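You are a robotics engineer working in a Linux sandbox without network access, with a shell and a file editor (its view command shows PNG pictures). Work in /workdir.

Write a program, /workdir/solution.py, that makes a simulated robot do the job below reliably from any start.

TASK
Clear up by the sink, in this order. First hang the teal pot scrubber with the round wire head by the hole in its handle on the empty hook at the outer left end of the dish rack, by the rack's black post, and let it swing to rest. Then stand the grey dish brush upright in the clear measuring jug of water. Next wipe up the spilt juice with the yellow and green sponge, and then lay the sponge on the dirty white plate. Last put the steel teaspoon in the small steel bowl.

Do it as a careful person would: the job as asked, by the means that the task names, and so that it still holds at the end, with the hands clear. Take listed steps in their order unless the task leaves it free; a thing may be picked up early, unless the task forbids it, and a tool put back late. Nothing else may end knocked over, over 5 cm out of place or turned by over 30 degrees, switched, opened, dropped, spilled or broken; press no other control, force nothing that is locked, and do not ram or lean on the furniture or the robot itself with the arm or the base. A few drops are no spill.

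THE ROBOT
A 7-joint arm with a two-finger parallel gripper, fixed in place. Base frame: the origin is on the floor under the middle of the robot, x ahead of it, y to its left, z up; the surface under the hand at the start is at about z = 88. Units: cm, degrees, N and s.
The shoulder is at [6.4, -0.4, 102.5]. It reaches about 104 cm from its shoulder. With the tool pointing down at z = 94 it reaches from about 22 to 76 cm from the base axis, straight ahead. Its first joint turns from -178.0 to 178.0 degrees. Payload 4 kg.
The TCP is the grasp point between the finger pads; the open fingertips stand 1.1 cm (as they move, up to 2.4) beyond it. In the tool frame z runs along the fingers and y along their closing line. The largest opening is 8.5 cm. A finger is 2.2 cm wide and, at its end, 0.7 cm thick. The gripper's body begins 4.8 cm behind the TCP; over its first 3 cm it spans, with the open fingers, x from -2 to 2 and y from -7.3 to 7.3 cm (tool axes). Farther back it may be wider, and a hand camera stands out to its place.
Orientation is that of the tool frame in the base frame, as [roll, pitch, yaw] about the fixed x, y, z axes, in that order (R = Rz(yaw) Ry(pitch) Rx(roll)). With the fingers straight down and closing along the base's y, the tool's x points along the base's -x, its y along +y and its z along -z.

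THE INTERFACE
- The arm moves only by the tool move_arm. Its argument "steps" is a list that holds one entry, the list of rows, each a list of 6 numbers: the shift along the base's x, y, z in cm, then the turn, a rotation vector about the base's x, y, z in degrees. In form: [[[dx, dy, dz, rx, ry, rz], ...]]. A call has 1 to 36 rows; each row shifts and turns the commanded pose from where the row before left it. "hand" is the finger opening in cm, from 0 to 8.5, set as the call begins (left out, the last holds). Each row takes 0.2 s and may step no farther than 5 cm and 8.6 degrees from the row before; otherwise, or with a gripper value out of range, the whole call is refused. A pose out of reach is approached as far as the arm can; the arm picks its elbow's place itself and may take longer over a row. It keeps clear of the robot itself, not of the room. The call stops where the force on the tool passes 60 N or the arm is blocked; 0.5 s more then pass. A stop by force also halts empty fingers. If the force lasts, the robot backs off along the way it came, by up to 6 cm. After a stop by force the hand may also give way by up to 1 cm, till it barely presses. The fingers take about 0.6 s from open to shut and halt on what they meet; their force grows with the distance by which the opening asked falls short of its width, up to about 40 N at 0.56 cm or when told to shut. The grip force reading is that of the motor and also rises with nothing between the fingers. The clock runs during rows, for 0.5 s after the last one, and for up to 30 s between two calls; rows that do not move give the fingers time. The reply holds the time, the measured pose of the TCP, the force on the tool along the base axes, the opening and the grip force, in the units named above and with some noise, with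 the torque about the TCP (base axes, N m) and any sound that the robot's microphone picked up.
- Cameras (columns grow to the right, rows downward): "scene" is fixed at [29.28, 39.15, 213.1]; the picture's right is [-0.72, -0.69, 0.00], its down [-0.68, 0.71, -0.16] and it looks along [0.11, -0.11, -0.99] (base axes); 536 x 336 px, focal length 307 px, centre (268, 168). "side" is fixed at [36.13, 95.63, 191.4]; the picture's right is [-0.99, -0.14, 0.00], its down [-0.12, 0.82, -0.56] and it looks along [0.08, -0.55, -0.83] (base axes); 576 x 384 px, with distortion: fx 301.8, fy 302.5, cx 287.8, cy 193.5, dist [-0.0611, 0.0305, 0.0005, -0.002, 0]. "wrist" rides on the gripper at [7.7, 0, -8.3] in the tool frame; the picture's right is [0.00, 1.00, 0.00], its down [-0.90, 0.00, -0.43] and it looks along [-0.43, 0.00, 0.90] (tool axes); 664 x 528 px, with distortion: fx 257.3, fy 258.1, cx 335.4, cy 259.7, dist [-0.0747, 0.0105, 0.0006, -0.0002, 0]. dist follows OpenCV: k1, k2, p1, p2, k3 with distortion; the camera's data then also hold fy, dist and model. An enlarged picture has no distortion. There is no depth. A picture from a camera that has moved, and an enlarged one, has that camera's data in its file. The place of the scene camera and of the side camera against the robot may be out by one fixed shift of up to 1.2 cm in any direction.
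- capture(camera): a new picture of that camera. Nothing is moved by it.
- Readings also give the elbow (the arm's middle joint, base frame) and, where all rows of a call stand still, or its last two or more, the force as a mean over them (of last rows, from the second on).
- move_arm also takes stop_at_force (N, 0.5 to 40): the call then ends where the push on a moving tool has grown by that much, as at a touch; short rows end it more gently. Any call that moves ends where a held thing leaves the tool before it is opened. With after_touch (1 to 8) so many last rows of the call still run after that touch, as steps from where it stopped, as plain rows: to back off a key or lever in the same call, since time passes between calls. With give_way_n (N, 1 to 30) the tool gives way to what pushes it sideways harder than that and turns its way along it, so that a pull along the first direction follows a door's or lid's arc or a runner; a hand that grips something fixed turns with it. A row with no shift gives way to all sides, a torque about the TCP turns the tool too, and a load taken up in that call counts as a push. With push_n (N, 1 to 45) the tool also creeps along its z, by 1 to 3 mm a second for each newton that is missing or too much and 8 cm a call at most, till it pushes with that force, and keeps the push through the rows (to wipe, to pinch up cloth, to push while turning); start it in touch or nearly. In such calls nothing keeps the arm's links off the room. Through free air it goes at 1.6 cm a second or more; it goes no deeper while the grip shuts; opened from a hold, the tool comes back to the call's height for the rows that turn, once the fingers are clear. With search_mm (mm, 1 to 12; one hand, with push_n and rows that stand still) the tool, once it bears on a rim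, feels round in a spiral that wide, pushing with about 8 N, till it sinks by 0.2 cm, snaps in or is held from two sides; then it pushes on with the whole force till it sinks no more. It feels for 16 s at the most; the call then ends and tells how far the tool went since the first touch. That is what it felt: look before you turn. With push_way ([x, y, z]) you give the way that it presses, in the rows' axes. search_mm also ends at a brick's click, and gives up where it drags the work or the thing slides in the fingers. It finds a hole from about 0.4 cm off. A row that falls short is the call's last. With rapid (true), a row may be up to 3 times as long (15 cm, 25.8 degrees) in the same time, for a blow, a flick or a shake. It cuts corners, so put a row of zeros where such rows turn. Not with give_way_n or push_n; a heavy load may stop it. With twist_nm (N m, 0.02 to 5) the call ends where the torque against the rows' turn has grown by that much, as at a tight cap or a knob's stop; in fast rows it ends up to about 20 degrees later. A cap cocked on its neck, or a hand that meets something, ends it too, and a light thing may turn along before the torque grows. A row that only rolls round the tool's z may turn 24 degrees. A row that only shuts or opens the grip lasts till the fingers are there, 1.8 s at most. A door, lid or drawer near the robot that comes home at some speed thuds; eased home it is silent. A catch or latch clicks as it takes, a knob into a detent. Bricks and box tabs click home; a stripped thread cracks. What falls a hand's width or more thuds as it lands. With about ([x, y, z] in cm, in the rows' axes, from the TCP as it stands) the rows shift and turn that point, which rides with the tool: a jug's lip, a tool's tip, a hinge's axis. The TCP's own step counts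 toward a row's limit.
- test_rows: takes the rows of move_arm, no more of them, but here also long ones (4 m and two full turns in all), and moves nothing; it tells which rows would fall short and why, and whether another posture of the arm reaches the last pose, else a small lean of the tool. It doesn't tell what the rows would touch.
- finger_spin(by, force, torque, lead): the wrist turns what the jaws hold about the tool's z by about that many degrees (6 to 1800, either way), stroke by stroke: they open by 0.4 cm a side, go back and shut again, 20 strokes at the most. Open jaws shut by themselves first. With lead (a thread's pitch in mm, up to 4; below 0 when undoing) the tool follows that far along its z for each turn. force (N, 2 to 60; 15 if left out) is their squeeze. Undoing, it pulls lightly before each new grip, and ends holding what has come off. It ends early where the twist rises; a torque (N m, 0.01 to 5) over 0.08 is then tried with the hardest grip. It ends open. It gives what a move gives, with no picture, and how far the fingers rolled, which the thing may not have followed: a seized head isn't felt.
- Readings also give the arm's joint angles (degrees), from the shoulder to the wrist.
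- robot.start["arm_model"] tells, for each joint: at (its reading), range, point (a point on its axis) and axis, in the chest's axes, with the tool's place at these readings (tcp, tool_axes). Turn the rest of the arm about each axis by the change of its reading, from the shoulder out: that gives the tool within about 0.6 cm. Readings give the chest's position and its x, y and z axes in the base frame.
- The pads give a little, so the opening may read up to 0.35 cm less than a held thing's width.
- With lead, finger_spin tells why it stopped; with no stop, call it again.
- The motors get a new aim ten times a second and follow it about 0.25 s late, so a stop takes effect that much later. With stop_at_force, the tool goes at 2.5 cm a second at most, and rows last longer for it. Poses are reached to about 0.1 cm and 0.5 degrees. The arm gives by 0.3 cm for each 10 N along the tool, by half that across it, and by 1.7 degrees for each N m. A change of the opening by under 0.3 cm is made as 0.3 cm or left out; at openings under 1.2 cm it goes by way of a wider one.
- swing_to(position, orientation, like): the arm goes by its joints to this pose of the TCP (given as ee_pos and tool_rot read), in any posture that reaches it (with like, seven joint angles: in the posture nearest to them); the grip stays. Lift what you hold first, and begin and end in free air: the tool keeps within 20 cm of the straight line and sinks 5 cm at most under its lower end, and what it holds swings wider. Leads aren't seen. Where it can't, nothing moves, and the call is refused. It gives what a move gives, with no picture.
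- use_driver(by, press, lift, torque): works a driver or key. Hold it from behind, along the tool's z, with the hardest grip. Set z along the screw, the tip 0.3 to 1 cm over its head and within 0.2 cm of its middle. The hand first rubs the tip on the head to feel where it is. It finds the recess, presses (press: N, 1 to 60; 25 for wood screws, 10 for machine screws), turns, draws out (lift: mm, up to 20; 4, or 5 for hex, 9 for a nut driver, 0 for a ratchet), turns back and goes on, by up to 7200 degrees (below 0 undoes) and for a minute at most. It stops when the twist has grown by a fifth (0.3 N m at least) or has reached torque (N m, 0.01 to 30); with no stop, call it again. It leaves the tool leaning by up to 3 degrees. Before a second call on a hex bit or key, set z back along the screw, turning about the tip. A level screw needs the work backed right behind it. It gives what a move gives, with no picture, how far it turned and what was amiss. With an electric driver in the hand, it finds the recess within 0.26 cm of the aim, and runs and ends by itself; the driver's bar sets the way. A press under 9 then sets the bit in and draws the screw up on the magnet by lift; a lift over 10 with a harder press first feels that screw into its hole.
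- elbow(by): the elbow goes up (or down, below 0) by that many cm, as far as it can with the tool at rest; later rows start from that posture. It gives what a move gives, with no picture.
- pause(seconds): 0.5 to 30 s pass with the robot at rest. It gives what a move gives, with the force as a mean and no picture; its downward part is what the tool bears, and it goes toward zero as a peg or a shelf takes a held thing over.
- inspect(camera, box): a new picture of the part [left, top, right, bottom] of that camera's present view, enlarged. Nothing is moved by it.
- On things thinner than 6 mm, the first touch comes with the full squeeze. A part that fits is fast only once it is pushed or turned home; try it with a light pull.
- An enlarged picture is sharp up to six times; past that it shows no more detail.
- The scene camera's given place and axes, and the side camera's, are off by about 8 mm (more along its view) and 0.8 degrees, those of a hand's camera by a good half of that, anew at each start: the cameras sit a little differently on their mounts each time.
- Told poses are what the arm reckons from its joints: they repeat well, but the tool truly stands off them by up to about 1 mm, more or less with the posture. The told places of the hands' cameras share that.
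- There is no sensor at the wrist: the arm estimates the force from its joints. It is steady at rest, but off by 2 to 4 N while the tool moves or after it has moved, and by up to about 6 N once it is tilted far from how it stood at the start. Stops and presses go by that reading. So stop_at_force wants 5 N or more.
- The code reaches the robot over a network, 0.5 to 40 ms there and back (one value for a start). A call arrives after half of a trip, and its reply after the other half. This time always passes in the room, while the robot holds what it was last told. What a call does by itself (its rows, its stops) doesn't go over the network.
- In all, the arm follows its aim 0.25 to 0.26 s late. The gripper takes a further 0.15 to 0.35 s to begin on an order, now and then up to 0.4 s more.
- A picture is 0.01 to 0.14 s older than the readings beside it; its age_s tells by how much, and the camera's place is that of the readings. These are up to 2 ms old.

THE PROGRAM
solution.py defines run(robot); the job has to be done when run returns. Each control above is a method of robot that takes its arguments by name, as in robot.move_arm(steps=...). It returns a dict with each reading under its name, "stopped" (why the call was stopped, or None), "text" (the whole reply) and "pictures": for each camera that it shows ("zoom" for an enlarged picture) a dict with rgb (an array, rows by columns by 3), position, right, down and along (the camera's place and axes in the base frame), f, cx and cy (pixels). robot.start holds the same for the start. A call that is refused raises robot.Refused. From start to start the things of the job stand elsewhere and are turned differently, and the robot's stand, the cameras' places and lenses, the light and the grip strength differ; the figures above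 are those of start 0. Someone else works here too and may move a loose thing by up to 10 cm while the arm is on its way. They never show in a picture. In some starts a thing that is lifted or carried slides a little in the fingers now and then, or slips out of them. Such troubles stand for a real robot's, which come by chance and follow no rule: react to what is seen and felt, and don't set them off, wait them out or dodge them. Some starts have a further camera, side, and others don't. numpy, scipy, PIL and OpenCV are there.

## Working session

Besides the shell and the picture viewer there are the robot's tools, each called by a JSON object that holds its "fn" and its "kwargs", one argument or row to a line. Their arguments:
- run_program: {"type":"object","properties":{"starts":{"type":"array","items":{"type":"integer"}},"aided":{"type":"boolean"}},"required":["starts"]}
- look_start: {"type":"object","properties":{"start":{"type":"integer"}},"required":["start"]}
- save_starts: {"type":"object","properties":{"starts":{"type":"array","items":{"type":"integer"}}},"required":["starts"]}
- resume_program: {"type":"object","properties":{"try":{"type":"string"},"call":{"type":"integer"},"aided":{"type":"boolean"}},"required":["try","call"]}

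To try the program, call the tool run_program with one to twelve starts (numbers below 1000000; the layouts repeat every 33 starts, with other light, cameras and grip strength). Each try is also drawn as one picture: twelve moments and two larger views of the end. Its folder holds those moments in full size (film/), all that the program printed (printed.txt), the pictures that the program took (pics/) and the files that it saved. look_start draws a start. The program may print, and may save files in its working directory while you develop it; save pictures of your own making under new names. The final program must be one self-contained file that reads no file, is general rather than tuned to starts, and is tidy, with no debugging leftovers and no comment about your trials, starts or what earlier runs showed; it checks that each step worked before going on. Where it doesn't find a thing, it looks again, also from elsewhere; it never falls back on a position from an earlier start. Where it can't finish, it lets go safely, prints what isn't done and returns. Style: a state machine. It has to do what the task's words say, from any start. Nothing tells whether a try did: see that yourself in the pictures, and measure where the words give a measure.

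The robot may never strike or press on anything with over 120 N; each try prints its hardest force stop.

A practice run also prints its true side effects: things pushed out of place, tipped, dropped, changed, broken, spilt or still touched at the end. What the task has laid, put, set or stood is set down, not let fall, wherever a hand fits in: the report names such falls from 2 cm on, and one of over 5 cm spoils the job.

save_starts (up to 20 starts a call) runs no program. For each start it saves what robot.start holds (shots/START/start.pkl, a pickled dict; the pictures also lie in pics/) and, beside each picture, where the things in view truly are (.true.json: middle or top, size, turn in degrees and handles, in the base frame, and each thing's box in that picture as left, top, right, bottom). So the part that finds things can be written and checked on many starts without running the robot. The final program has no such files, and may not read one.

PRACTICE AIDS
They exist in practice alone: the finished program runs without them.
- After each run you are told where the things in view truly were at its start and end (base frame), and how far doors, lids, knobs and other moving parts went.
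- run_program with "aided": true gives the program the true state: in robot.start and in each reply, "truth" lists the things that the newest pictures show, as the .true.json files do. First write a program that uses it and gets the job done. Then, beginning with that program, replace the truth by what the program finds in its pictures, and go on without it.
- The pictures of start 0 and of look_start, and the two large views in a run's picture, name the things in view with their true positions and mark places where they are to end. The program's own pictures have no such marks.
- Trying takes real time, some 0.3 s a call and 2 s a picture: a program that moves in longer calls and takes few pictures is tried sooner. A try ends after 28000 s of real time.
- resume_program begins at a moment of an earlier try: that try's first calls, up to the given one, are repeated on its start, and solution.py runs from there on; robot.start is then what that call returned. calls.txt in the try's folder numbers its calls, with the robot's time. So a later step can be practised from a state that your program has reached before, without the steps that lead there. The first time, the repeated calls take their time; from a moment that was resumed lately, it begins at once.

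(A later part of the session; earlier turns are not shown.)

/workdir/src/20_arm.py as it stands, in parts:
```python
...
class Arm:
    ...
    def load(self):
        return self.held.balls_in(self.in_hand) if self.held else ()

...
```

```bash
cd /workdir && cat dev/truth_sight.py dev/truth_run.py dev/mk_aided.sh dev/geo.py dev/show.py dev/room.py
```

```text
import json
class Pic:
    def __init__(s, p): s.p = p; s.place = np.array(p['position'])
class Sight:
    NAMES = {'pot scrubber': 'pot scrubber', 'dish brush': 'dish brush', 'sponge': 'sponge', 'teaspoon': 'teaspoon', 'measuring jug': 'measuring jug', 'plate': 'lunch plate', 'steel bowl': 'steel bowl'}
    def __init__(s, robot, arm):
        s.robot, s.arm, s.T, s.log = robot, arm, {}, []
        s.truth(robot.start)
        sc = robot.start['pictures']['scene']; aim = sc['position'] + sc['along'] * (COUNTER - sc['position'][2]) / sc['along'][2]
        s.aim = heading(aim - arm.kinematics.shoulder); s.n = 0; s.tag = ''
    def truth(s, r):
        s.now = {t['name']: t for t in r.get('truth', [])}; s.T.update(s.now)
    def keep(s, p, kind):
        import sys
        f = sys._getframe(2); st = []
        while f: st.append(f.f_code.co_name); f = f.f_back
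        s.log.append(dict(kind=kind, stack=st[:5], step=getattr(s, 'job').step.words if s.job.left else '', position=np.array(p['position']).tolist(), f=p['f'], truth=s.now, known=dict(s.T), tool=s.arm.tool.tolist(), opening=s.arm.opening, held=s.arm.held and s.arm.held.name, in_hand=s.arm.in_hand.tolist(), clock=s.arm.reading['clock'], places={k.name: None if v is None else v.tolist() for k, v in s.job.places.items()}))
        json.dump(s.log, open('log.json', 'w'))
    def picture(s):
        r = s.robot.capture(camera='wrist'); s.truth(r); p = r['pictures']['wrist']; s.keep(p, 'wrist'); return Pic(p)
    def enlarged(s, point, half):
        cam = s.arm.tool @ CAMERA; d = carry(inverse(cam), point); x, y = d[:2] / d[2]; r2 = x * x + y * y; g = 1 - 0.0747 * r2 + 0.0105 * r2 * r2
        u, v, h = 335.4 + 257.3 * x * g, 259.7 + 258.1 * y * g, max(44, 257 * half / d[2])
        u, v = np.clip(u, 1.26 * h, 664 - 1.26 * h), np.clip(v, h, 528 - h)
        r = s.robot.inspect(camera='wrist', box=[int(u - 1.257 * h), int(v - h), int(u + 1.257 * h), int(v + h)]); s.truth(r); p = r['pictures']['zoom']; s.keep(p, 'zoom'); return Pic(p)
    def fr(s, t, d=0, yaw=0): return shift(*t['centre'][:2], COUNTER) @ turn(Z, t['yaw'] + yaw) @ shift(d)
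    def rack(s, pictures):
        if 'can opener hook' in s.T:
            h = s.T['can opener hook']; return shift(*h['top'][:2], COUNTER) @ turn(Z, h['yaw'] + 90) @ shift(-16, -0.8)
        return s.fr(s.T['steel bowl'], 0, 90) @ shift(-11.5, 12.2)
    def locate(s, thing, pictures, near=None):
        t = s.T.get(s.NAMES[thing.name])
        if t is None: return None
        if thing is SPONGE:
            cs = np.array(t['corners'])[:, :2]; L = max([cs[1] - cs[0], cs[2] - cs[1]], key=np.linalg.norm); a = heading(L)
            if near is not None and abs(wrap(a - heading(near[:3, 0]))) > 90: a += 180
            return shift(*t['centre'][:2], COUNTER) @ turn(Z, a)
        if thing is SCRUBBER: return s.fr(t, -10.65, 90)
        return s.fr(t, -1.4 if thing is JUG else 0)
    def clutter(s, pictures, rack, places):
        return Several([Block(rack @ shift(-5.5, 22.4), (0, 0), 4.3, COUNTER, 104.5), box(rack, (-1.5, 6), (10, 24), (COUNTER, 103.5)), box(rack, (8.5, 25), (13, 26), (COUNTER, 108.5)), box(rack, (19, 30), (5, 46), (COUNTER, 124)),
                        Block(rack @ shift(9.5, 33.3), (0, 0), 6, COUNTER, 97.5), Block(rack @ shift(7.5, 50.3), (0, 0), 6, COUNTER, 101.5), Block(rack @ shift(7.2, 61.8), (0, 0), 5, COUNTER, 97.5)])
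    def spill(s, pictures): return carry(s.rack(None) @ shift(-27, 30.8), circle(4.2))
    def hook(s, pictures, guess): return s.rack(None) @ HOOK_ON_RACK
    def hold(s, utensil, in_hand):
        if utensil is SCRUBBER: s.enlarged(carry(s.arm.tool @ in_hand, (0.6, 0, 0.4)), 2.4)
        s.picture()
        t = s.now.get(utensil.name)
        if t:
            c = carry(s.arm.tool @ in_hand, {SCRUBBER: (10.65, 0, 1.4), BRUSH: (0, 0, 2), SPONGE: (0, 0, 1.6), SPOON: (0, 0, 0.7)}[utensil])
            d = (np.array(t['centre']) - c) @ s.arm.tool[:3, :3]
            if np.abs(d).max() > 0.35: print('  slid', utensil.name, d.round(1))
        return in_hand
    def bare(s, points):
        p = carry(inverse(s.rack(None)), points); st = carry(inverse(s.rack(None) @ shift(-27, 30.8)), points)
        return np.all((p[..., 0] > -43) & (p[..., 1] > -8) & (np.hypot(st[..., 0], st[..., 1]) > 7), axis=1)
    def hanging(s, hook):
        s.picture(); t = s.now.get('pot scrubber')
        return on_hook(hook, 1.3, -1.25, 0) if t and t['centre'][2] > 104 else None
    def traces(s, picture, spill): return None
    def resting(s, utensil, vessel, place, picture):
        t = s.T[utensil.name]
        if np.linalg.norm(np.array(t['centre'][:2]) - place[:2, 3]) > vessel.radius: return None
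        print('  rests', utensil.name, t['centre'], t.get('tilt'))
        return s.job.places[utensil]


def run(robot):
    import time
    job = Job(robot); job.sight.job = job; seq = []
    for st in State:
        name = st.name.lower()
        if hasattr(job, name):
            def wrap_(f, name=name):
                def g():
                    seq.append('%s@%.0f' % (name, job.arm.reading['clock'])); return f()
                return g
            setattr(job, name, wrap_(getattr(job, name)))
    note = job.arm.note
    def noted(r):
        if r['stopped'] and 'as much as was asked' not in r['stopped']: print('  STOPPED', r['stopped'][:150], r['ee_pos'], r['clock'])
        return note(r)
    job.arm.note = noted
    settle = job.settle
    def settled(thing, frame):
        old = job.places.get(thing) if job.places.get(thing) is not None else last.get(thing)
        if frame is not None:
            if old is not None and 1 < apart(old, frame)[0] and frame[2, 3] == old[2, 3]: print('  moved', thing.name, old[:2, 3].round(1), frame[:2, 3].round(1), job.arm.reading['clock'])
            last[thing] = frame
        settle(thing, frame)
    last = {}; job.settle = settled
    t = time.process_time()
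    try: job.run()
    finally: print(' '.join(seq), 'cpu %.0f' % (time.process_time() - t))
cd /workdir; cat src/10_geometry.py src/20_arm.py src/30_things.py dev/truth_sight.py src/50_job.py dev/truth_run.py > solution.py; python -c "import solution"
import json,cv2,numpy as np
def load(f):
    f=f.replace('.png','')
    c=json.load(open(f+'.json')); c={k:(np.array(v) if isinstance(v,list) else v) for k,v in c.items()}
    c['rgb']=cv2.imread(f+'.png')[...,::-1].copy(); return c
def ray(c,u,v,flip=False):
    if flip: h,w=c['rgb'].shape[:2]; u,v=w-1-u,h-1-v
    K=np.array([[c['f'],0,c['cx']],[0,c.get('fy',c['f']),c['cy']],[0,0,1]])
    x,y=cv2.undistortPoints(np.array([[[u,v]]],float),K,np.array(c.get('dist',[0,0,0,0,0]),float))[0,0]
    d=x*c['right']+y*c['down']+c['along']; return c['position'],d/np.linalg.norm(d)
def tri(rays):
    A=np.zeros((3,3));b=np.zeros(3)
    for o,d in rays: M=np.eye(3)-np.outer(d,d); A+=M; b+=M@o
    X=np.linalg.solve(A,b); return np.round(X,2),np.round([np.linalg.norm(np.cross(X-o,d)) for o,d in rays],2)
def plane(r,k,val): o,d=r; return np.round(o+d*(val-o[k])/d[k],2)
def proj(c,X):
    d=np.asarray(X,float)-c['position']; z=d@c['along']; x=d@c['right']/z; y=d@c['down']/z
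    if 'dist' in c:
        k1,k2,p1,p2,k3=c['dist']; r2=x*x+y*y; g=1+k1*r2+k2*r2*r2
        x,y=x*g+2*p1*x*y+p2*(r2+2*x*x),y*g+p1*(r2+2*y*y)+2*p2*x*y
    return np.stack([c['cx']+c['f']*x,c['cy']+c.get('fy',c['f'])*y],-1)
def rect(c,centre,half,res,z=88.0,yaw=0):
    n=int(2*half/res); g=(np.arange(n)-n/2+.5)*res; a=np.radians(yaw)
    U,V=np.meshgrid(g,g); P=np.stack([centre[0]-V*np.cos(a)+U*np.sin(a),centre[1]-V*np.sin(a)-U*np.cos(a),U*0+z],-1)
    uv=proj(c,P).astype(np.float32); return cv2.remap(c['rgb'],uv[...,0],uv[...,1],cv2.INTER_LINEAR)
import sys,cv2,numpy as np
# usage: show.py out ncol rot scale files...
out,n,rot,sc=sys.argv[1],int(sys.argv[2]),int(sys.argv[3]),float(sys.argv[4])
ims=[]
for f in sys.argv[5:]:
    im=cv2.imread(f); im=np.ascontiguousarray(np.rot90(im,rot))
    if sc!=1: im=cv2.resize(im,None,fx=sc,fy=sc,interpolation=cv2.INTER_CUBIC if sc>1 else cv2.INTER_AREA)
    p=f.split('/'); cv2.putText(im,(p[1] if len(p)>2 else '')+' '+p[-1][:-4],(5,16),0,0.5,(0,255,255),1); ims.append(im)
H=max(i.shape[0] for i in ims); W=max(i.shape[1] for i in ims)
ims=[cv2.copyMakeBorder(i,0,H-i.shape[0],0,W-i.shape[1],0) for i in ims]
while len(ims)%n: ims.append(ims[0]*0)
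cv2.imwrite(out,np.vstack([np.hstack(ims[i:i+n]) for i in range(0,len(ims),n)]))
import json,pickle,glob,numpy as np
def things(s):
    th={}
    for f in glob.glob(f'/workdir/shots/{s}/pics/*.true.json'):
        for t in json.load(open(f))['things']: th[t['name']]=t
    return th
def frame(s):
    th=things(s)
    if 'can opener hook' in th:
        h=th['can opener hook']; a=np.radians(h['yaw']+90); p=np.array(h['top'][:2]); q=np.array([86,8.])
    else:
        h=th['steel bowl']; a=np.radians(h['yaw']+90); p=np.array(h['centre'][:2]); q=np.array([81.5,-5])
    R=np.array([[np.cos(a),-np.sin(a)],[np.sin(a),np.cos(a)]])
    return R,p-R@q,np.degrees(a)   # base = R room + t
if __name__=='__main__':
  allth={}
  for s in range(33):
    R,t,a=frame(s); th=things(s)
    print(s,'robot in room',np.round(-R.T@t,1),(a+180)%360-180)
    for n,v in th.items():
        c=v.get('centre',v.get('top'))
        p=R.T@(np.array(c[:2])-t)
        allth.setdefault(n,[]).append((s,round(p[0],1),round(p[1],1),c[2],None if 'yaw' not in v else round((v['yaw']-a+180)%360-180),v.get('size')))
  for n,l in allth.items():
    u=set((x[1],x[2]) for x in l)
    A=np.array([x[1:3] for x in l])
    print(n,l[0][5],'z',l[0][3],len(l))
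    if A.std(0).max()>0.3: print('    ',' '.join(f'{x[0]}:({x[1]},{x[2]},{x[4]})' for x in l))
    else: print('    ',l[0][1:5])
```

```bash
cd /workdir && ls runs/017_start0 runs/017_start0/pics | head -80; python - <<'E'
import json
L=json.load(open('runs/017_start0/log.json'))
for i,l in enumerate(L): print(i,l['kind'],l['stack'][:4],l['step'][:12],l['held'],round(l['clock']),[round(x) for x in l['position']])
E
cat runs/017_start0/printed.txt; python dev/room.py | tail -70
```

```text
runs/017_start0:
calls.txt
film
film.png
log.json
pics
printed.txt
solution.py

runs/017_start0/pics:
000_scene.json
000_scene.png
000_side.json
000_side.png
000_wrist.json
000_wrist.png
007_wrist.json
007_wrist.png
010_wrist.json
010_wrist.png
012_wrist.json
012_wrist.png
019_zoom.json
019_zoom.png
021_zoom.json
021_zoom.png
023_zoom.json
023_zoom.png
032_wrist.json
032_wrist.png
045_zoom.json
045_zoom.png
046_wrist.json
046_wrist.png
048_zoom.json
048_zoom.png
049_wrist.json
049_wrist.png
060_wrist.json
060_wrist.png
062_wrist.json
062_wrist.png
064_wrist.json
064_wrist.png
071_wrist.json
071_wrist.png
084_wrist.json
084_wrist.png
085_wrist.json
085_wrist.png
087_wrist.json
087_wrist.png
101_wrist.json
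101_wrist.png
105_wrist.json
105_wrist.png
114_wrist.json
114_wrist.png
124_wrist.json
124_wrist.png
127_wrist.json
127_wrist.png
128_wrist.json
128_wrist.png
137_wrist.json
137_wrist.png
142_wrist.json
142_wrist.png
151_wrist.json
151_wrist.png
154_wrist.json
154_wrist.png
165_wrist.json
165_wrist.png
168_wrist.json
168_wrist.png
179_wrist.json
179_wrist.png
180_wrist.json
180_wrist.png
0 wrist ['overlook', 'survey', 'g', 'run'] hang the pot None 11 [29, 34, 137]
1 wrist ['overlook', 'survey', 'g', 'run'] hang the pot None 13 [43, 18, 137]
2 wrist ['overlook', 'survey', 'g', 'run'] hang the pot None 15 [47, -3, 137]
3 zoom ['find_hook', 'g', 'run', 'run'] hang the pot None 24 [69, 17, 121]
4 zoom ['find_hook', 'g', 'run', 'run'] hang the pot None 25 [69, 13, 121]
5 zoom ['find_hook', 'g', 'run', 'run'] hang the pot None 26 [65, 9, 119]
6 wrist ['find', 'pick', 'g', 'run'] hang the pot None 39 [37, 9, 109]
7 zoom ['hold', 'approach', 'hang', 'g'] hang the pot pot scrubber 58 [72, 9, 120]
8 wrist ['hold', 'approach', 'hang', 'g'] hang the pot pot scrubber 58 [72, 9, 120]
9 zoom ['hold', 'hang', 'g', 'run'] hang the pot pot scrubber 58 [72, 9, 121]
10 wrist ['hold', 'hang', 'g', 'run'] hang the pot pot scrubber 58 [72, 9, 121]
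11 wrist ['hanging', 'hangs', 'check', 'g'] hang the pot None 75 [69, 10, 117]
12 wrist ['hanging', 'hangs', 'check', 'g'] hang the pot None 76 [69, 10, 117]
13 wrist ['hanging', 'hangs', 'check', 'g'] hang the pot None 77 [69, 10, 117]
14 wrist ['find', 'pick', 'g', 'run'] stand the di None 87 [50, 47, 110]
15 wrist ['find', 'approach', 'stand', 'g'] stand the di dish brush 106 [54, -1, 129]
16 wrist ['hold', 'approach', 'stand', 'g'] stand the di dish brush 106 [54, -1, 129]
17 wrist ['hold', 'stand', 'g', 'run'] stand the di dish brush 107 [49, -5, 126]
18 wrist ['look_at', 'is_in_vessel', 'check', 'g'] stand the di None 129 [58, 2, 134]
19 wrist ['find', 'pick', 'g', 'run'] wipe up the  None 134 [57, 39, 111]
20 wrist ['hold', 'approach', 'wipe', 'g'] wipe up the  sponge 144 [48, 38, 110]
21 wrist ['look_at', 'is_wiped', 'check', 'g'] wipe up the  sponge 171 [43, 38, 116]
22 wrist ['find', 'approach', 'set_down', 'lay'] lay the spon sponge 175 [40, 65, 111]
23 wrist ['hold', 'approach', 'set_down', 'lay'] lay the spon sponge 175 [40, 65, 111]
24 wrist ['look_at', 'is_in_vessel', 'check', 'g'] lay the spon None 188 [35, 64, 122]
25 wrist ['find', 'pick', 'g', 'run'] put the teas None 196 [26, 44, 109]
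26 wrist ['find', 'recover', 'g', 'run'] put the teas None 205 [26, 44, 102]
27 wrist ['find', 'pick', 'g', 'run'] put the teas None 211 [24, 43, 109]
28 wrist ['find', 'recover', 'g', 'run'] put the teas None 227 [43, 38, 115]
29 wrist ['find', 'pick', 'g', 'run'] put the teas None 233 [37, 51, 109]
30 wrist ['find', 'approach', 'set_down', 'put'] put the teas teaspoon 252 [74, 3, 113]
31 wrist ['hold', 'approach', 'set_down', 'put'] put the teas teaspoon 252 [74, 3, 113]
32 wrist ['look_at', 'is_in_vessel', 'check', 'g'] put the teas None 265 [61, -5, 118]
  rests dish brush [58.5, 4.8, 99.8] 70
  slid sponge [-0.  -0.   0.4]
  slid sponge [0.  0.  0.4]
  rests sponge [35.3, 64.2, 90.2] None
  STOPPED stopped in row 4: the held thing left the tool; the commanded pose is now the measured one [27.56, 36.74, 93.93] 202.4
pick: the teaspoon slipped out of the fingers
  STOPPED the held thing left the tool; the commanded pose is now the measured one [43.42, 35.56, 104.12] 224.8
put: the teaspoon slipped out of the fingers
  moved teaspoon [29.  32.9] [44.  41.4] 227.4
  rests teaspoon [81.9, -3.0, 91.2] 160
survey@0 find_hook@15 pick@26 hang@48 check@74 pick@77 stand@96 check@124 pick@129 wipe@143 check@167 lay@171 check@185 pick@188 recover@202 pick@205 put@218 recover@225 pick@227 put@241 check@261 park@265 cpu 20
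0 robot in room [0. 0.] 0.0
1 robot in room [0. 0.] 0.0
2 robot in room [-5.  0.] 0.0
3 robot in room [0. 5.] 0.0
4 robot in room [ 5. 25.] 0.0
5 robot in room [-5.  0.] 0.0
6 robot in room [-5.  5.] 0.0
7 robot in room [ 0. 10.] 0.0
8 robot in room [0. 0.] 0.0
9 robot in room [  0. -10.] 0.0
10 robot in room [0. 0.] 0.0
11 robot in room [-0.1  0. ] -45.0
12 robot in room [0. 5.] 0.0
13 robot in room [ 0. 10.] 0.0
14 robot in room [ 0. 10.] 0.0
15 robot in room [0. 5.] 0.0
16 robot in room [0. 0.] 0.0
17 robot in room [0. 0.] 0.0
18 robot in room [0. 0.] 0.0
19 robot in room [0. 0.] 0.0
20 robot in room [ 5. -5.] -90.0
21 robot in room [0. 0.] 0.0
22 robot in room [0. 0.] 0.0
23 robot in room [0. 0.] 0.0
24 robot in room [0. 0.] 0.0
25 robot in room [ 5. 25.] 0.0
26 robot in room [ 5. -5.] -90.0
27 robot in room [0. 5.] 0.0
28 robot in room [-5.  0.] -45.0
29 robot in room [ 5. 25.] 0.0
30 robot in room [ 0. 10.] 0.0
31 robot in room [-5.  0.] 0.0
32 robot in room [-5.  0.] 0.0
pot scrubber [6.8, 3.1, 23.7] z 89.4 33
     (np.float64(36.5), np.float64(17.9), 89.4, 0)
can opener hook [0.6, 2.2] z 116.7 32
     (np.float64(86.0), np.float64(8.0), 116.7, -90)
dish brush [25.0, 5.0, 3.9] z 90.0 33
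     0:(62.5,47.2,1) 1:(65.8,51.4,89) 2:(62.5,47.2,1) 3:(62.5,47.2,1) 4:(64.6,65.7,107) 5:(62.5,47.2,1) 6:(66.2,55.3,-94) 7:(62.5,47.2,1) 8:(62.5,47.2,1) 9:(62.5,47.2,1) 10:(56.5,58.6,114) 11:(62.5,47.2,1) 12:(62.5,47.2,1) 13:(62.5,47.2,1) 14:(62.5,47.2,1) 15:(62.5,47.2,1) 16:(62.5,47.2,1) 17:(62.5,47.2,1) 18:(62.5,47.2,1) 19:(63.5,59.1,88) 20:(62.5,47.2,1) 21:(57.4,59.5,-109) 22:(62.5,47.2,1) 23:(62.5,47.2,1) 24:(66.1,58.3,83) 25:(62.5,47.2,1) 26:(66.5,63.7,-87) 27:(62.5,47.2,1) 28:(62.5,47.2,1) 29:(62.5,65.5,66) 30:(62.5,47.2,1) 31:(62.5,47.2,1) 32:(62.5,47.2,1)
sponge None z 89.6 33
     0:(55.0,39.5,None) 1:(54.3,47.6,None) 2:(59.0,39.5,None) 3:(60.4,57.5,None) 4:(61.5,42.8,None) 5:(55.0,39.5,None) 6:(55.7,59.1,None) 7:(57.0,58.3,None) 8:(49.4,57.0,None) 9:(55.0,39.5,None) 10:(55.0,39.5,None) 11:(55.0,39.5,None) 12:(53.2,36.5,None) 13:(59.3,54.7,None) 14:(55.0,39.5,None) 15:(55.0,39.5,None) 16:(55.0,39.5,None) 17:(55.0,39.5,None) 18:(55.0,39.5,None) 19:(52.3,44.9,None) 20:(55.0,39.5,None) 21:(61.9,40.4,None) 22:(55.0,39.5,None) 23:(55.0,39.5,None) 24:(55.0,39.5,None) 25:(55.0,39.5,None) 26:(62.3,43.9,None) 27:(57.9,62.2,None) 28:(53.9,37.6,None) 29:(55.0,39.5,None) 30:(55.0,39.5,None) 31:(60.2,63.7,None) 32:(62.9,57.7,None)
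lunch plate [20.0, 19.7, 2.0] z 89.0 33
     0:(35.2,64.2,-67) 1:(34.1,60.3,87) 2:(54.1,63.2,-86) 3:(36.0,62.5,10) 4:(41.1,60.1,-163) 5:(33.0,55.2,84) 6:(35.9,57.9,171) 7:(35.1,59.2,105) 8:(32.0,64.6,89) 9:(43.8,63.2,14) 10:(34.4,59.3,-80) 11:(46.8,62.7,92) 12:(36.1,63.9,-12) 13:(40.9,63.2,-12) 14:(54.8,68.9,1) 15:(39.3,63.2,-13) 16:(33.4,63.5,-154) 17:(48.2,64.5,-3) 18:(45.0,67.3,-92) 19:(40.9,65.1,-109) 20:(50.1,67.8,-88) 21:(34.5,63.7,-160) 22:(33.4,59.5,-90) 23:(56.4,65.5,-161) 24:(42.4,63.0,-9) 25:(33.6,57.7,-103) 26:(36.8,64.1,-123) 27:(34.8,57.9,86) 28:(36.5,61.2,89) 29:(35.5,58.7,98) 30:(46.0,63.0,-82) 31:(36.0,59.3,162) 32:(37.0,57.0,-90)
teaspoon [14.0, 2.9, 1.4] z 88.7 33
     0:(28.4,32.8,-78) 1:(27.3,31.0,79) 2:(27.5,30.0,-93) 3:(29.2,37.6,53) 4:(28.3,33.5,-97) 5:(31.0,35.0,-90) 6:(28.0,32.0,-96) 7:(29.1,37.7,90) 8:(31.3,45.6,119) 9:(32.8,38.2,-70) 10:(26.1,32.2,83) 11:(29.1,29.6,-88) 12:(27.1,33.1,-107) 13:(29.3,39.6,161) 14:(29.2,42.9,-125) 15:(29.7,38.6,169) 16:(27.1,29.8,-103) 17:(30.0,37.6,-128) 18:(29.3,35.4,15) 19:(26.2,28.8,-85) 20:(27.1,31.4,-85) 21:(30.4,38.2,-82) 22:(29.8,39.9,26) 23:(26.6,48.6,-77) 24:(29.8,40.9,-38) 25:(26.2,32.4,-95) 26:(28.1,37.1,105) 27:(29.8,43.9,-180) 28:(25.1,34.5,-91) 29:(26.9,26.1,110) 30:(25.4,41.9,-90) 31:(27.1,25.5,87) 32:(27.3,35.1,75)
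steel bowl [13.5, 13.5, 5.3] z 90.7 33
     (np.float64(81.5), np.float64(-5.0), 90.7, -90)
plastic beaker [8.2, 8.2, 12.5] z 97.7 13
     (np.float64(64.5), np.float64(29.6), 97.7, -90)
measuring jug [17.3, 12.0, 14.5] z 95.2 18
     1:(55.3,-1.2,78) 2:(52.0,11.9,-58) 4:(56.8,13.2,83) 5:(52.4,2.7,95) 7:(58.3,4.5,-92) 10:(51.2,2.1,81) 14:(51.3,0.5,-8) 18:(52.7,14.3,147) 20:(57.7,2.2,-21) 21:(55.7,13.7,39) 22:(51.8,0.4,32) 24:(63.0,-2.7,-30) 26:(55.8,12.9,-84) 27:(55.9,13.6,92) 28:(53.7,8.5,-119) 29:(62.2,5.2,-105) 31:(63.2,4.2,-67) 32:(52.7,15.0,-167)
rice bowl [9.8, 9.8, 4.8] z 128.1 7
     (np.float64(79.6), np.float64(-1.9), 128.1, -66)
salt spoon [2.8, 2.8, 11.1] z 97.6 9
     (np.float64(72.1), np.float64(20.7), 97.6, -115)
salt jar lid [6.8, 6.8, 2.4] z 98.3 8
     (np.float64(72.1), np.float64(20.7), 98.3, -90)
sugar jar lid [6.8, 6.8, 2.0] z 98.1 7
     (np.float64(71.7), np.float64(27.7), 98.1, -90)
patterned bowl [10.5, 10.5, 5.1] z 127.3 7
     (np.float64(79.6), np.float64(-5.9), 127.3, 94)
salt jar [6.6, 6.6, 10.5] z 93.2 2
     (np.float64(72.1), np.float64(20.7), 93.2, -90)
jug [7.2, 7.2] z 88.4 1
     (np.float64(56.3), np.float64(2.8), 88.4, -21)
marbled dish [11.6, 11.6, 1.2] z 128.6 3
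     (np.float64(80.3), np.float64(-11.9), 128.6, 96)
sugar jar [6.6, 6.6, 10.5] z 93.2 1
     (np.float64(71.7), np.float64(27.7), 93.2, -90)
```

```bash
cd /workdir && P=runs/017_start0/pics; python dev/show.py view/a.png 3 0 1 $P/007_wrist.png $P/010_wrist.png $P/012_wrist.png $P/019_zoom.png $P/021_zoom.png $P/023_zoom.png; python dev/show.py view/b.png 3 0 1 $P/032_wrist.png $P/045_zoom.png $P/046_wrist.png $P/048_zoom.png $P/060_wrist.png $P/071_wrist.png; cat $P/019_zoom.json
```

```text
{"position": [69.44, 17.04, 120.81], "right": [-0.0015, -1.0, 0.0009], "down": [-0.7121, 0.0004, -0.7021], "along": [0.7021, -0.0017, -0.7121], "f": 593.4, "cx": -84.8, "cy": 687.4, "age_s": 0.046}
```

View /workdir/view/a.png

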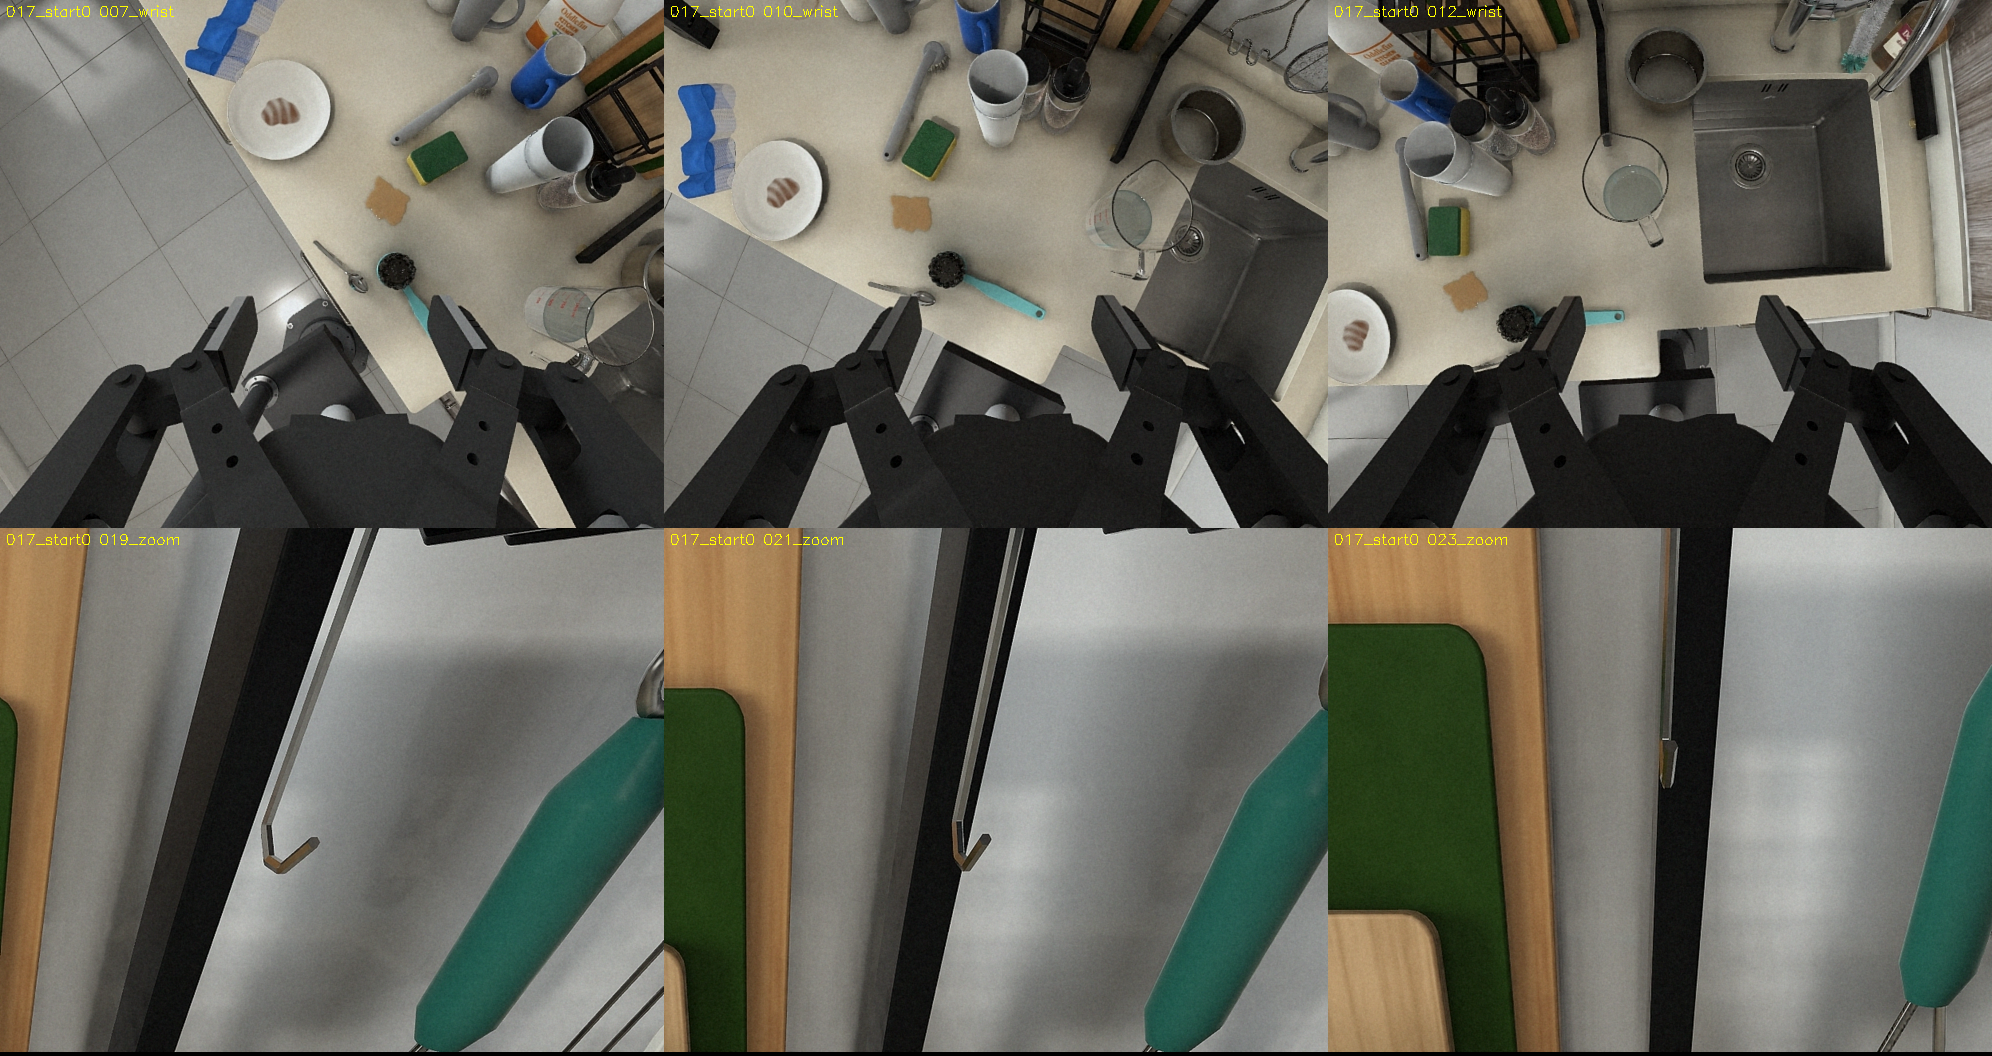

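View /workdir/view/b.png

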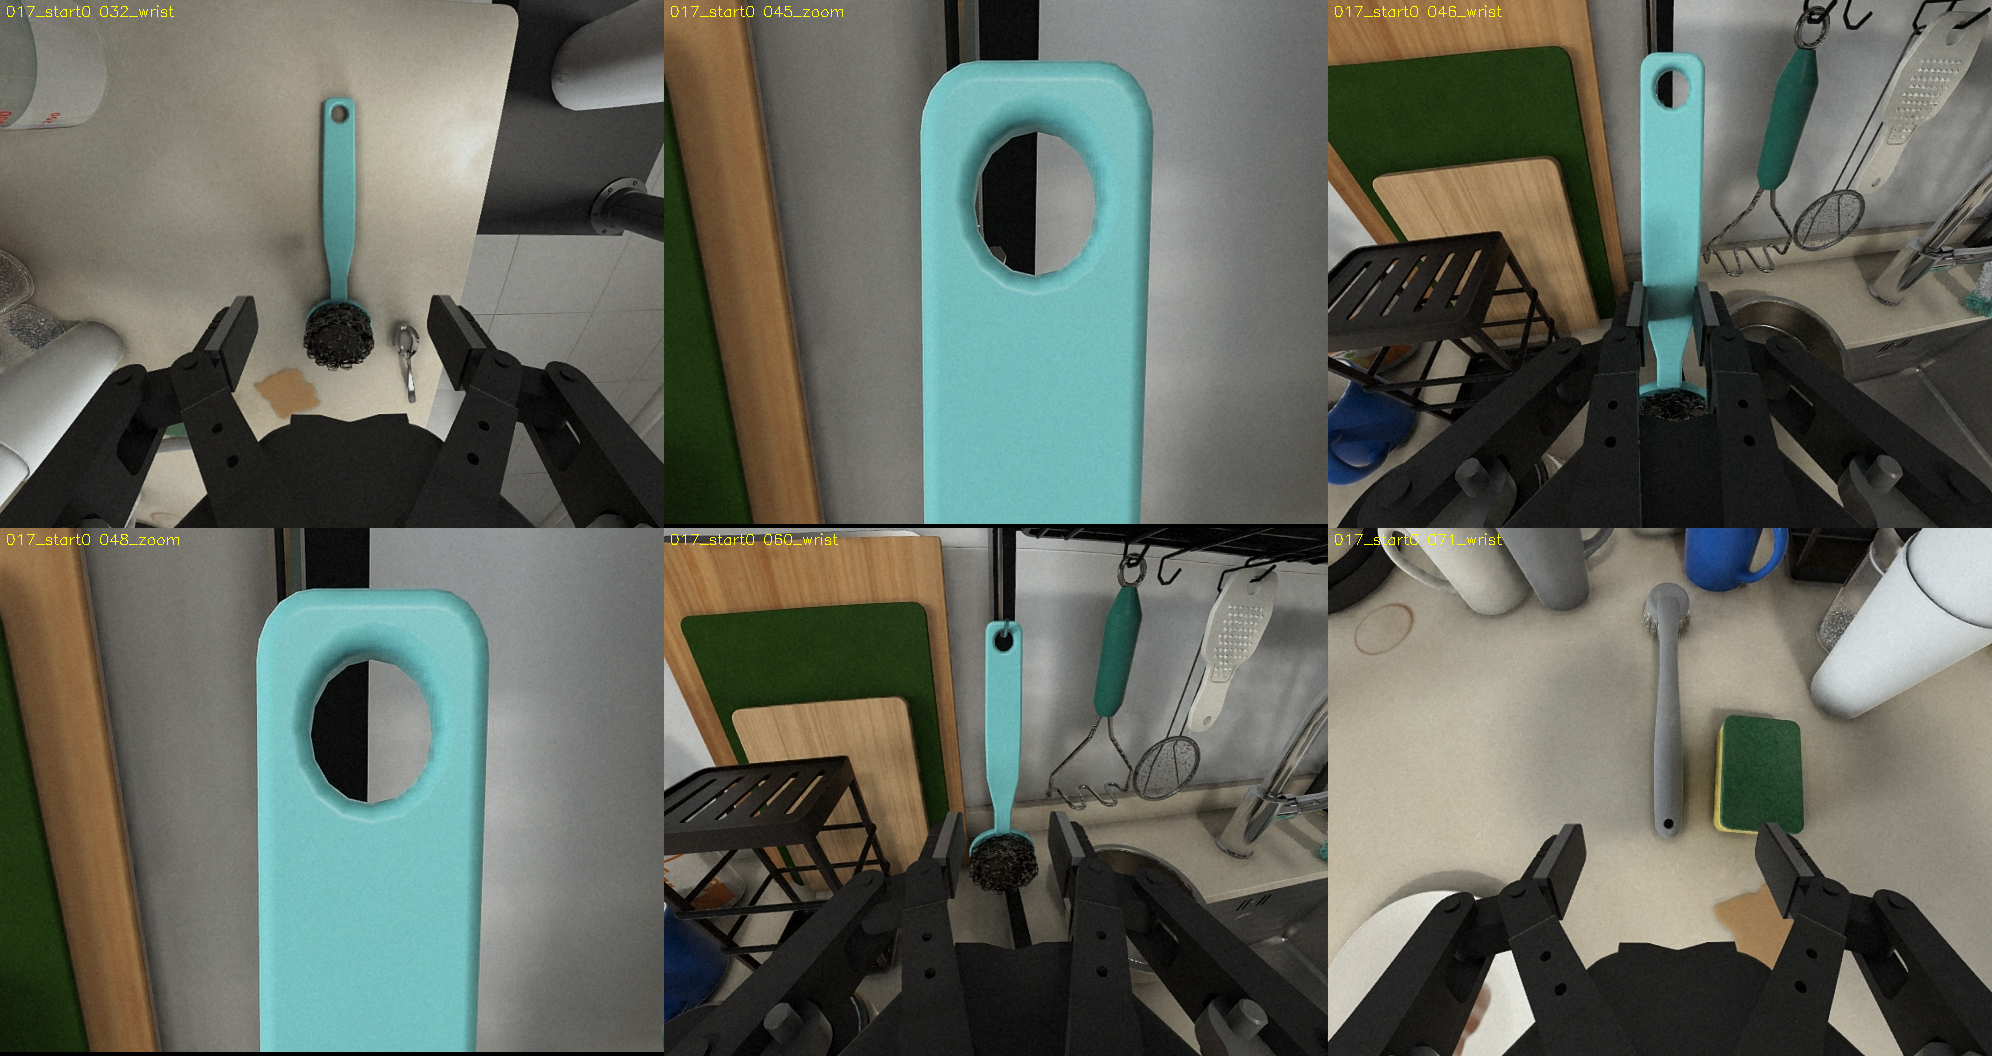

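```bash
cd /workdir && P=runs/017_start0/pics; python dev/show.py view/a.png 4 0 0.75 $P/084_wrist.png $P/087_wrist.png $P/101_wrist.png $P/105_wrist.png $P/114_wrist.png $P/124_wrist.png $P/127_wrist.png $P/137_wrist.png $P/142_wrist.png $P/151_wrist.png $P/154_wrist.png $P/165_wrist.png $P/168_wrist.png $P/179_wrist.png $(ls $P/*.png | tail -1); ls $P | tail -4
```

```text
180_wrist.json
180_wrist.png
190_wrist.json
190_wrist.png
```

View /workdir/view/a.png

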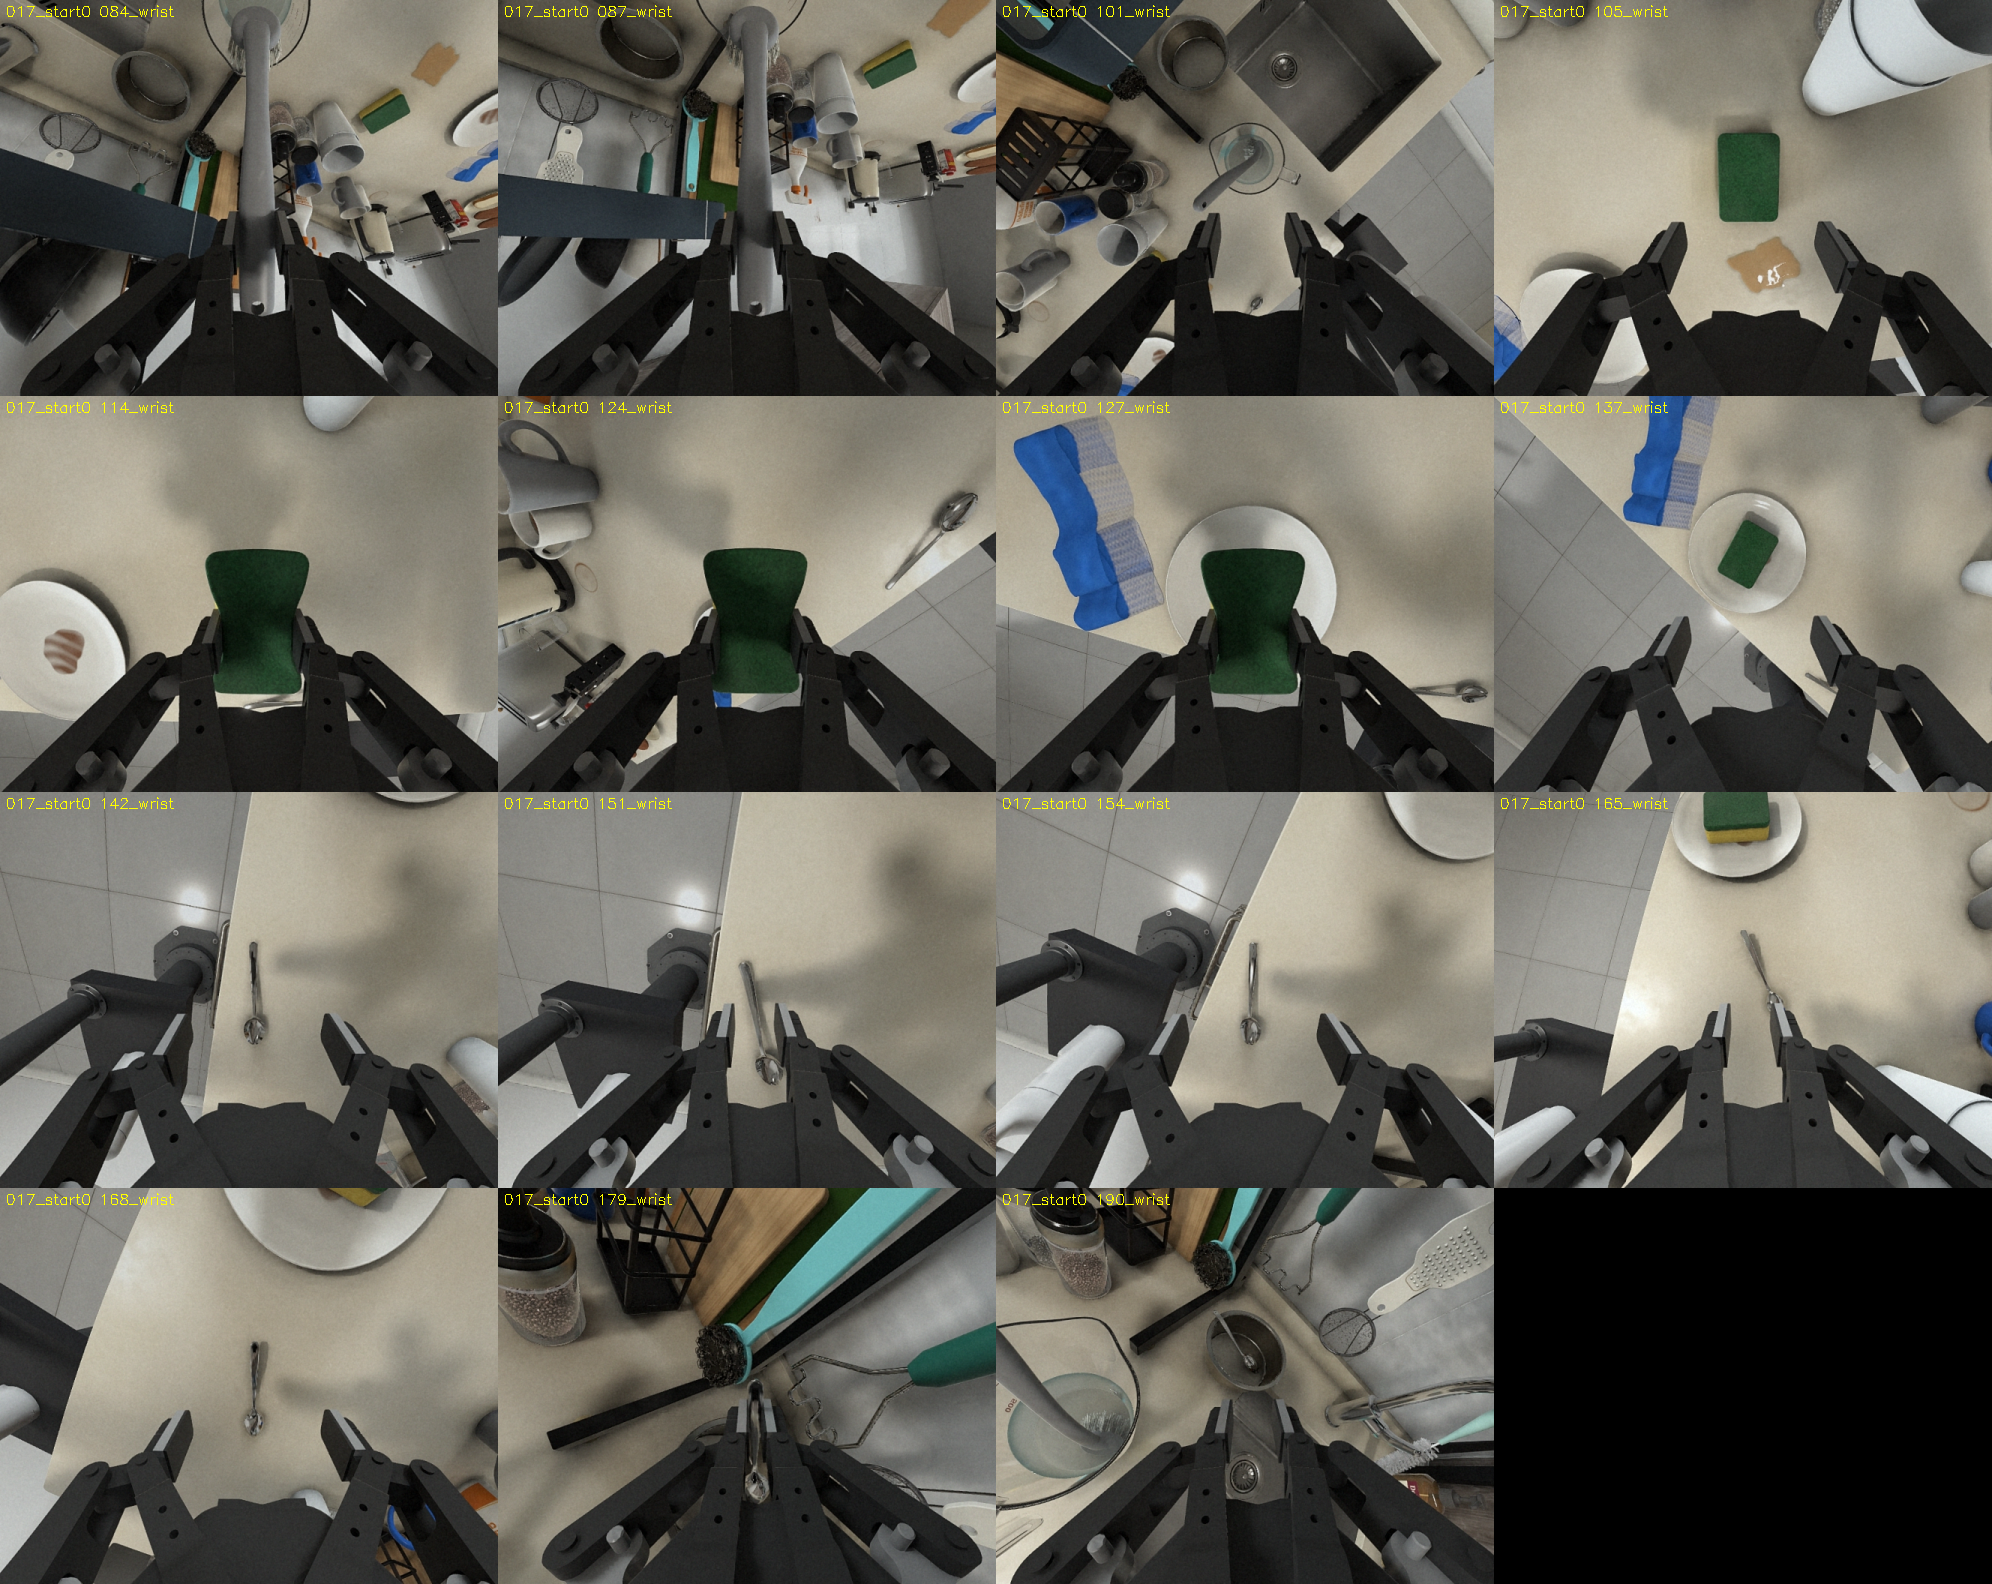

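```bash
cd /workdir && cat runs/017_start4/printed.txt; python - <<'E'
import json
L=json.load(open('runs/017_start4/log.json'))
for i,l in enumerate(L[13:26]): 
    t=l['truth'].get('dish brush')
    print(i+13,l['kind'],l['stack'][:3],l['held'],round(l['clock']),[round(r[3],1) for r in l['tool'][:3]], t and (t['centre'],t.get('yaw'),t.get('tilt')))
E
sed -n 70,125p runs/017_start4/calls.txt | cut -c1-150; cat runs/017_start6/printed.txt; python dev/show.py view/a.png 7 0 0.42 $(for i in $(seq 0 32); do ls shots/$i/pics/*wrist.png; done)
```

```text
  moved dish brush [59.6 40.7] [52.  42.2] 111.0
pick: the fingers missed the dish brush
  moved dish brush [51.9 42.2] [54.8 49.6] 128.1
  rests dish brush [51.5, -10.2, 99.1] 122
  slid sponge [0.  0.  0.4]
  slid sponge [-0.   0.   0.4]
  rests sponge [36.2, 35.2, 90.2] None
  rests teaspoon [76.4, -26.5, 92.0] 31
survey@0 find_hook@16 pick@28 hang@46 check@76 pick@80 shift@100 pick@113 recover@124 pick@128 stand@140 check@165 pick@174 wipe@191 check@216 lay@218 check@231 pick@233 put@248 check@270 park@272 cpu 11
13 wrist ['hanging', 'hangs', 'check'] None 80 [70.9, -15.6, 108.0] ([59.6, 40.7, 90.0], 107.0, 0)
14 wrist ['find', 'pick', 'g'] None 92 [59.3, 36.0, 99.7] ([59.6, 40.7, 90.0], 107.0, 0)
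15 wrist ['find', 'pick', 'g'] None 117 [52.0, 25.0, 97.7] ([51.9, 42.2, 90.0], 90.0, 0)
16 wrist ['find', 'recover', 'g'] None 128 [51.9, 32.1, 96.7] ([54.8, 49.6, 90.0], 91.0, 0)
17 wrist ['find', 'pick', 'g'] None 132 [55.1, 34.7, 97.8] ([54.8, 49.6, 90.0], 91.0, 0)
18 wrist ['find', 'approach', 'stand'] dish brush 146 [56.0, -16.5, 126.6] ([54.4, -15.3, 118.9], 142.0, 70)
19 wrist ['hold', 'approach', 'stand'] dish brush 146 [56.0, -16.5, 126.6] ([54.4, -15.3, 118.9], 142.0, 70)
20 wrist ['hold', 'stand', 'g'] dish brush 148 [51.0, -12.7, 127.3] ([51.6, -13.2, 119.5], -40.0, 90)
21 wrist ['look_at', 'is_in_vessel', 'check'] None 174 [48.0, -9.5, 124.5] ([51.5, -10.2, 99.1], -90.0, 122)
22 wrist ['find', 'pick', 'g'] None 183 [56.5, 17.8, 100.8] ([51.5, -10.2, 99.1], -90.0, 122)
23 wrist ['hold', 'approach', 'wipe'] sponge 194 [38.0, 13.0, 100.1] ([51.5, -10.2, 99.1], -90.0, 122)
24 wrist ['look_at', 'is_wiped', 'check'] sponge 218 [34.7, 5.7, 108.0] ([51.5, -10.2, 99.1], -90.0, 122)
25 wrist ['find', 'approach', 'set_down'] sponge 221 [36.0, 35.2, 100.7] ([51.5, -10.2, 99.1], -90.0, 122)
70 112.7 s move_arm
71 115.9 s swing_to
72 117.0 s move_arm
73 117.0 s capture
74 118.4 s move_arm
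75 120.7 s move_arm
76 122.5 s move_arm
77 123.5 s pause
78 124.7 s move_arm
79 126.6 s move_arm
80 128.1 s pause
81 128.1 s capture
82 129.9 s swing_to
83 131.8 s move_arm
84 131.8 s capture
85 133.1 s move_arm
86 135.5 s move_arm
87 136.6 s move_arm
88 137.6 s pause
89 139.7 s move_arm
90 142.7 s swing_to
91 144.8 s swing_to
92 146.3 s swing_to
93 146.3 s capture
94 146.3 s capture
95 147.9 s move_arm
96 147.9 s capture
97 148.6 s move_arm
98 155.8 s move_arm
99 157.9 s move_arm
100 158.6 s move_arm
101 160.9 s move_arm
102 162.0 s move_arm
103 163.2 s move_arm
104 164.9 s move_arm
105 166.6 s swing_to
106 169.3 s swing_to
107 171.8 s swing_to
108 174.4 s swing_to
109 174.4 s capture
110 177.4 s swing_to
111 179.7 s swing_to
112 181.9 s swing_to
113 183.0 s move_arm
114 183.0 s capture
115 184.4 s move_arm
116 186.7 s move_arm
117 188.0 s move_arm
118 189.1 s pause
119 191.2 s move_arm
120 193.6 s swing_to
121 193.6 s capture
122 197.6 s move_arm
123 200.4 s move_arm
124 208.1 s move_arm
125 214.6 s move_arm
  moved dish brush [71.2 50.3] [47.  20.2] 109.0
  rests dish brush [62.4, -0.2, 99.2] 112
  slid sponge [ 0.1 -0.1  0.4]
  slid sponge [ 0.1 -0.1  0.4]
  rests sponge [40.9, 53.0, 90.2] None
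  STOPPED the held thing left the tool; the commanded pose is now the measured one [40.0, 33.23, 103.26] 247.1
put: the teaspoon slipped out of the fingers
  moved teaspoon [33. 27.] [40.5 28.1] 249.7
  STOPPED stopped in row 8: the held thing left the tool; the commanded pose is now the measured one [39.5, 24.17, 100.19] 263.0
pick: the teaspoon slipped out of the fingers
  moved teaspoon [40.5 28.1] [40.  25.5] 265.9
  rests teaspoon [85.9, -6.3, 92.0] 32
survey@0 find_hook@14 pick@25 hang@45 check@72 pick@75 shift@95 pick@111 stand@134 check@161 pick@167 wipe@184 check@210 lay@213 check@226 pick@229 put@243 recover@247 pick@250 recover@263 pick@266 put@279 check@300 park@310 cpu 19
```

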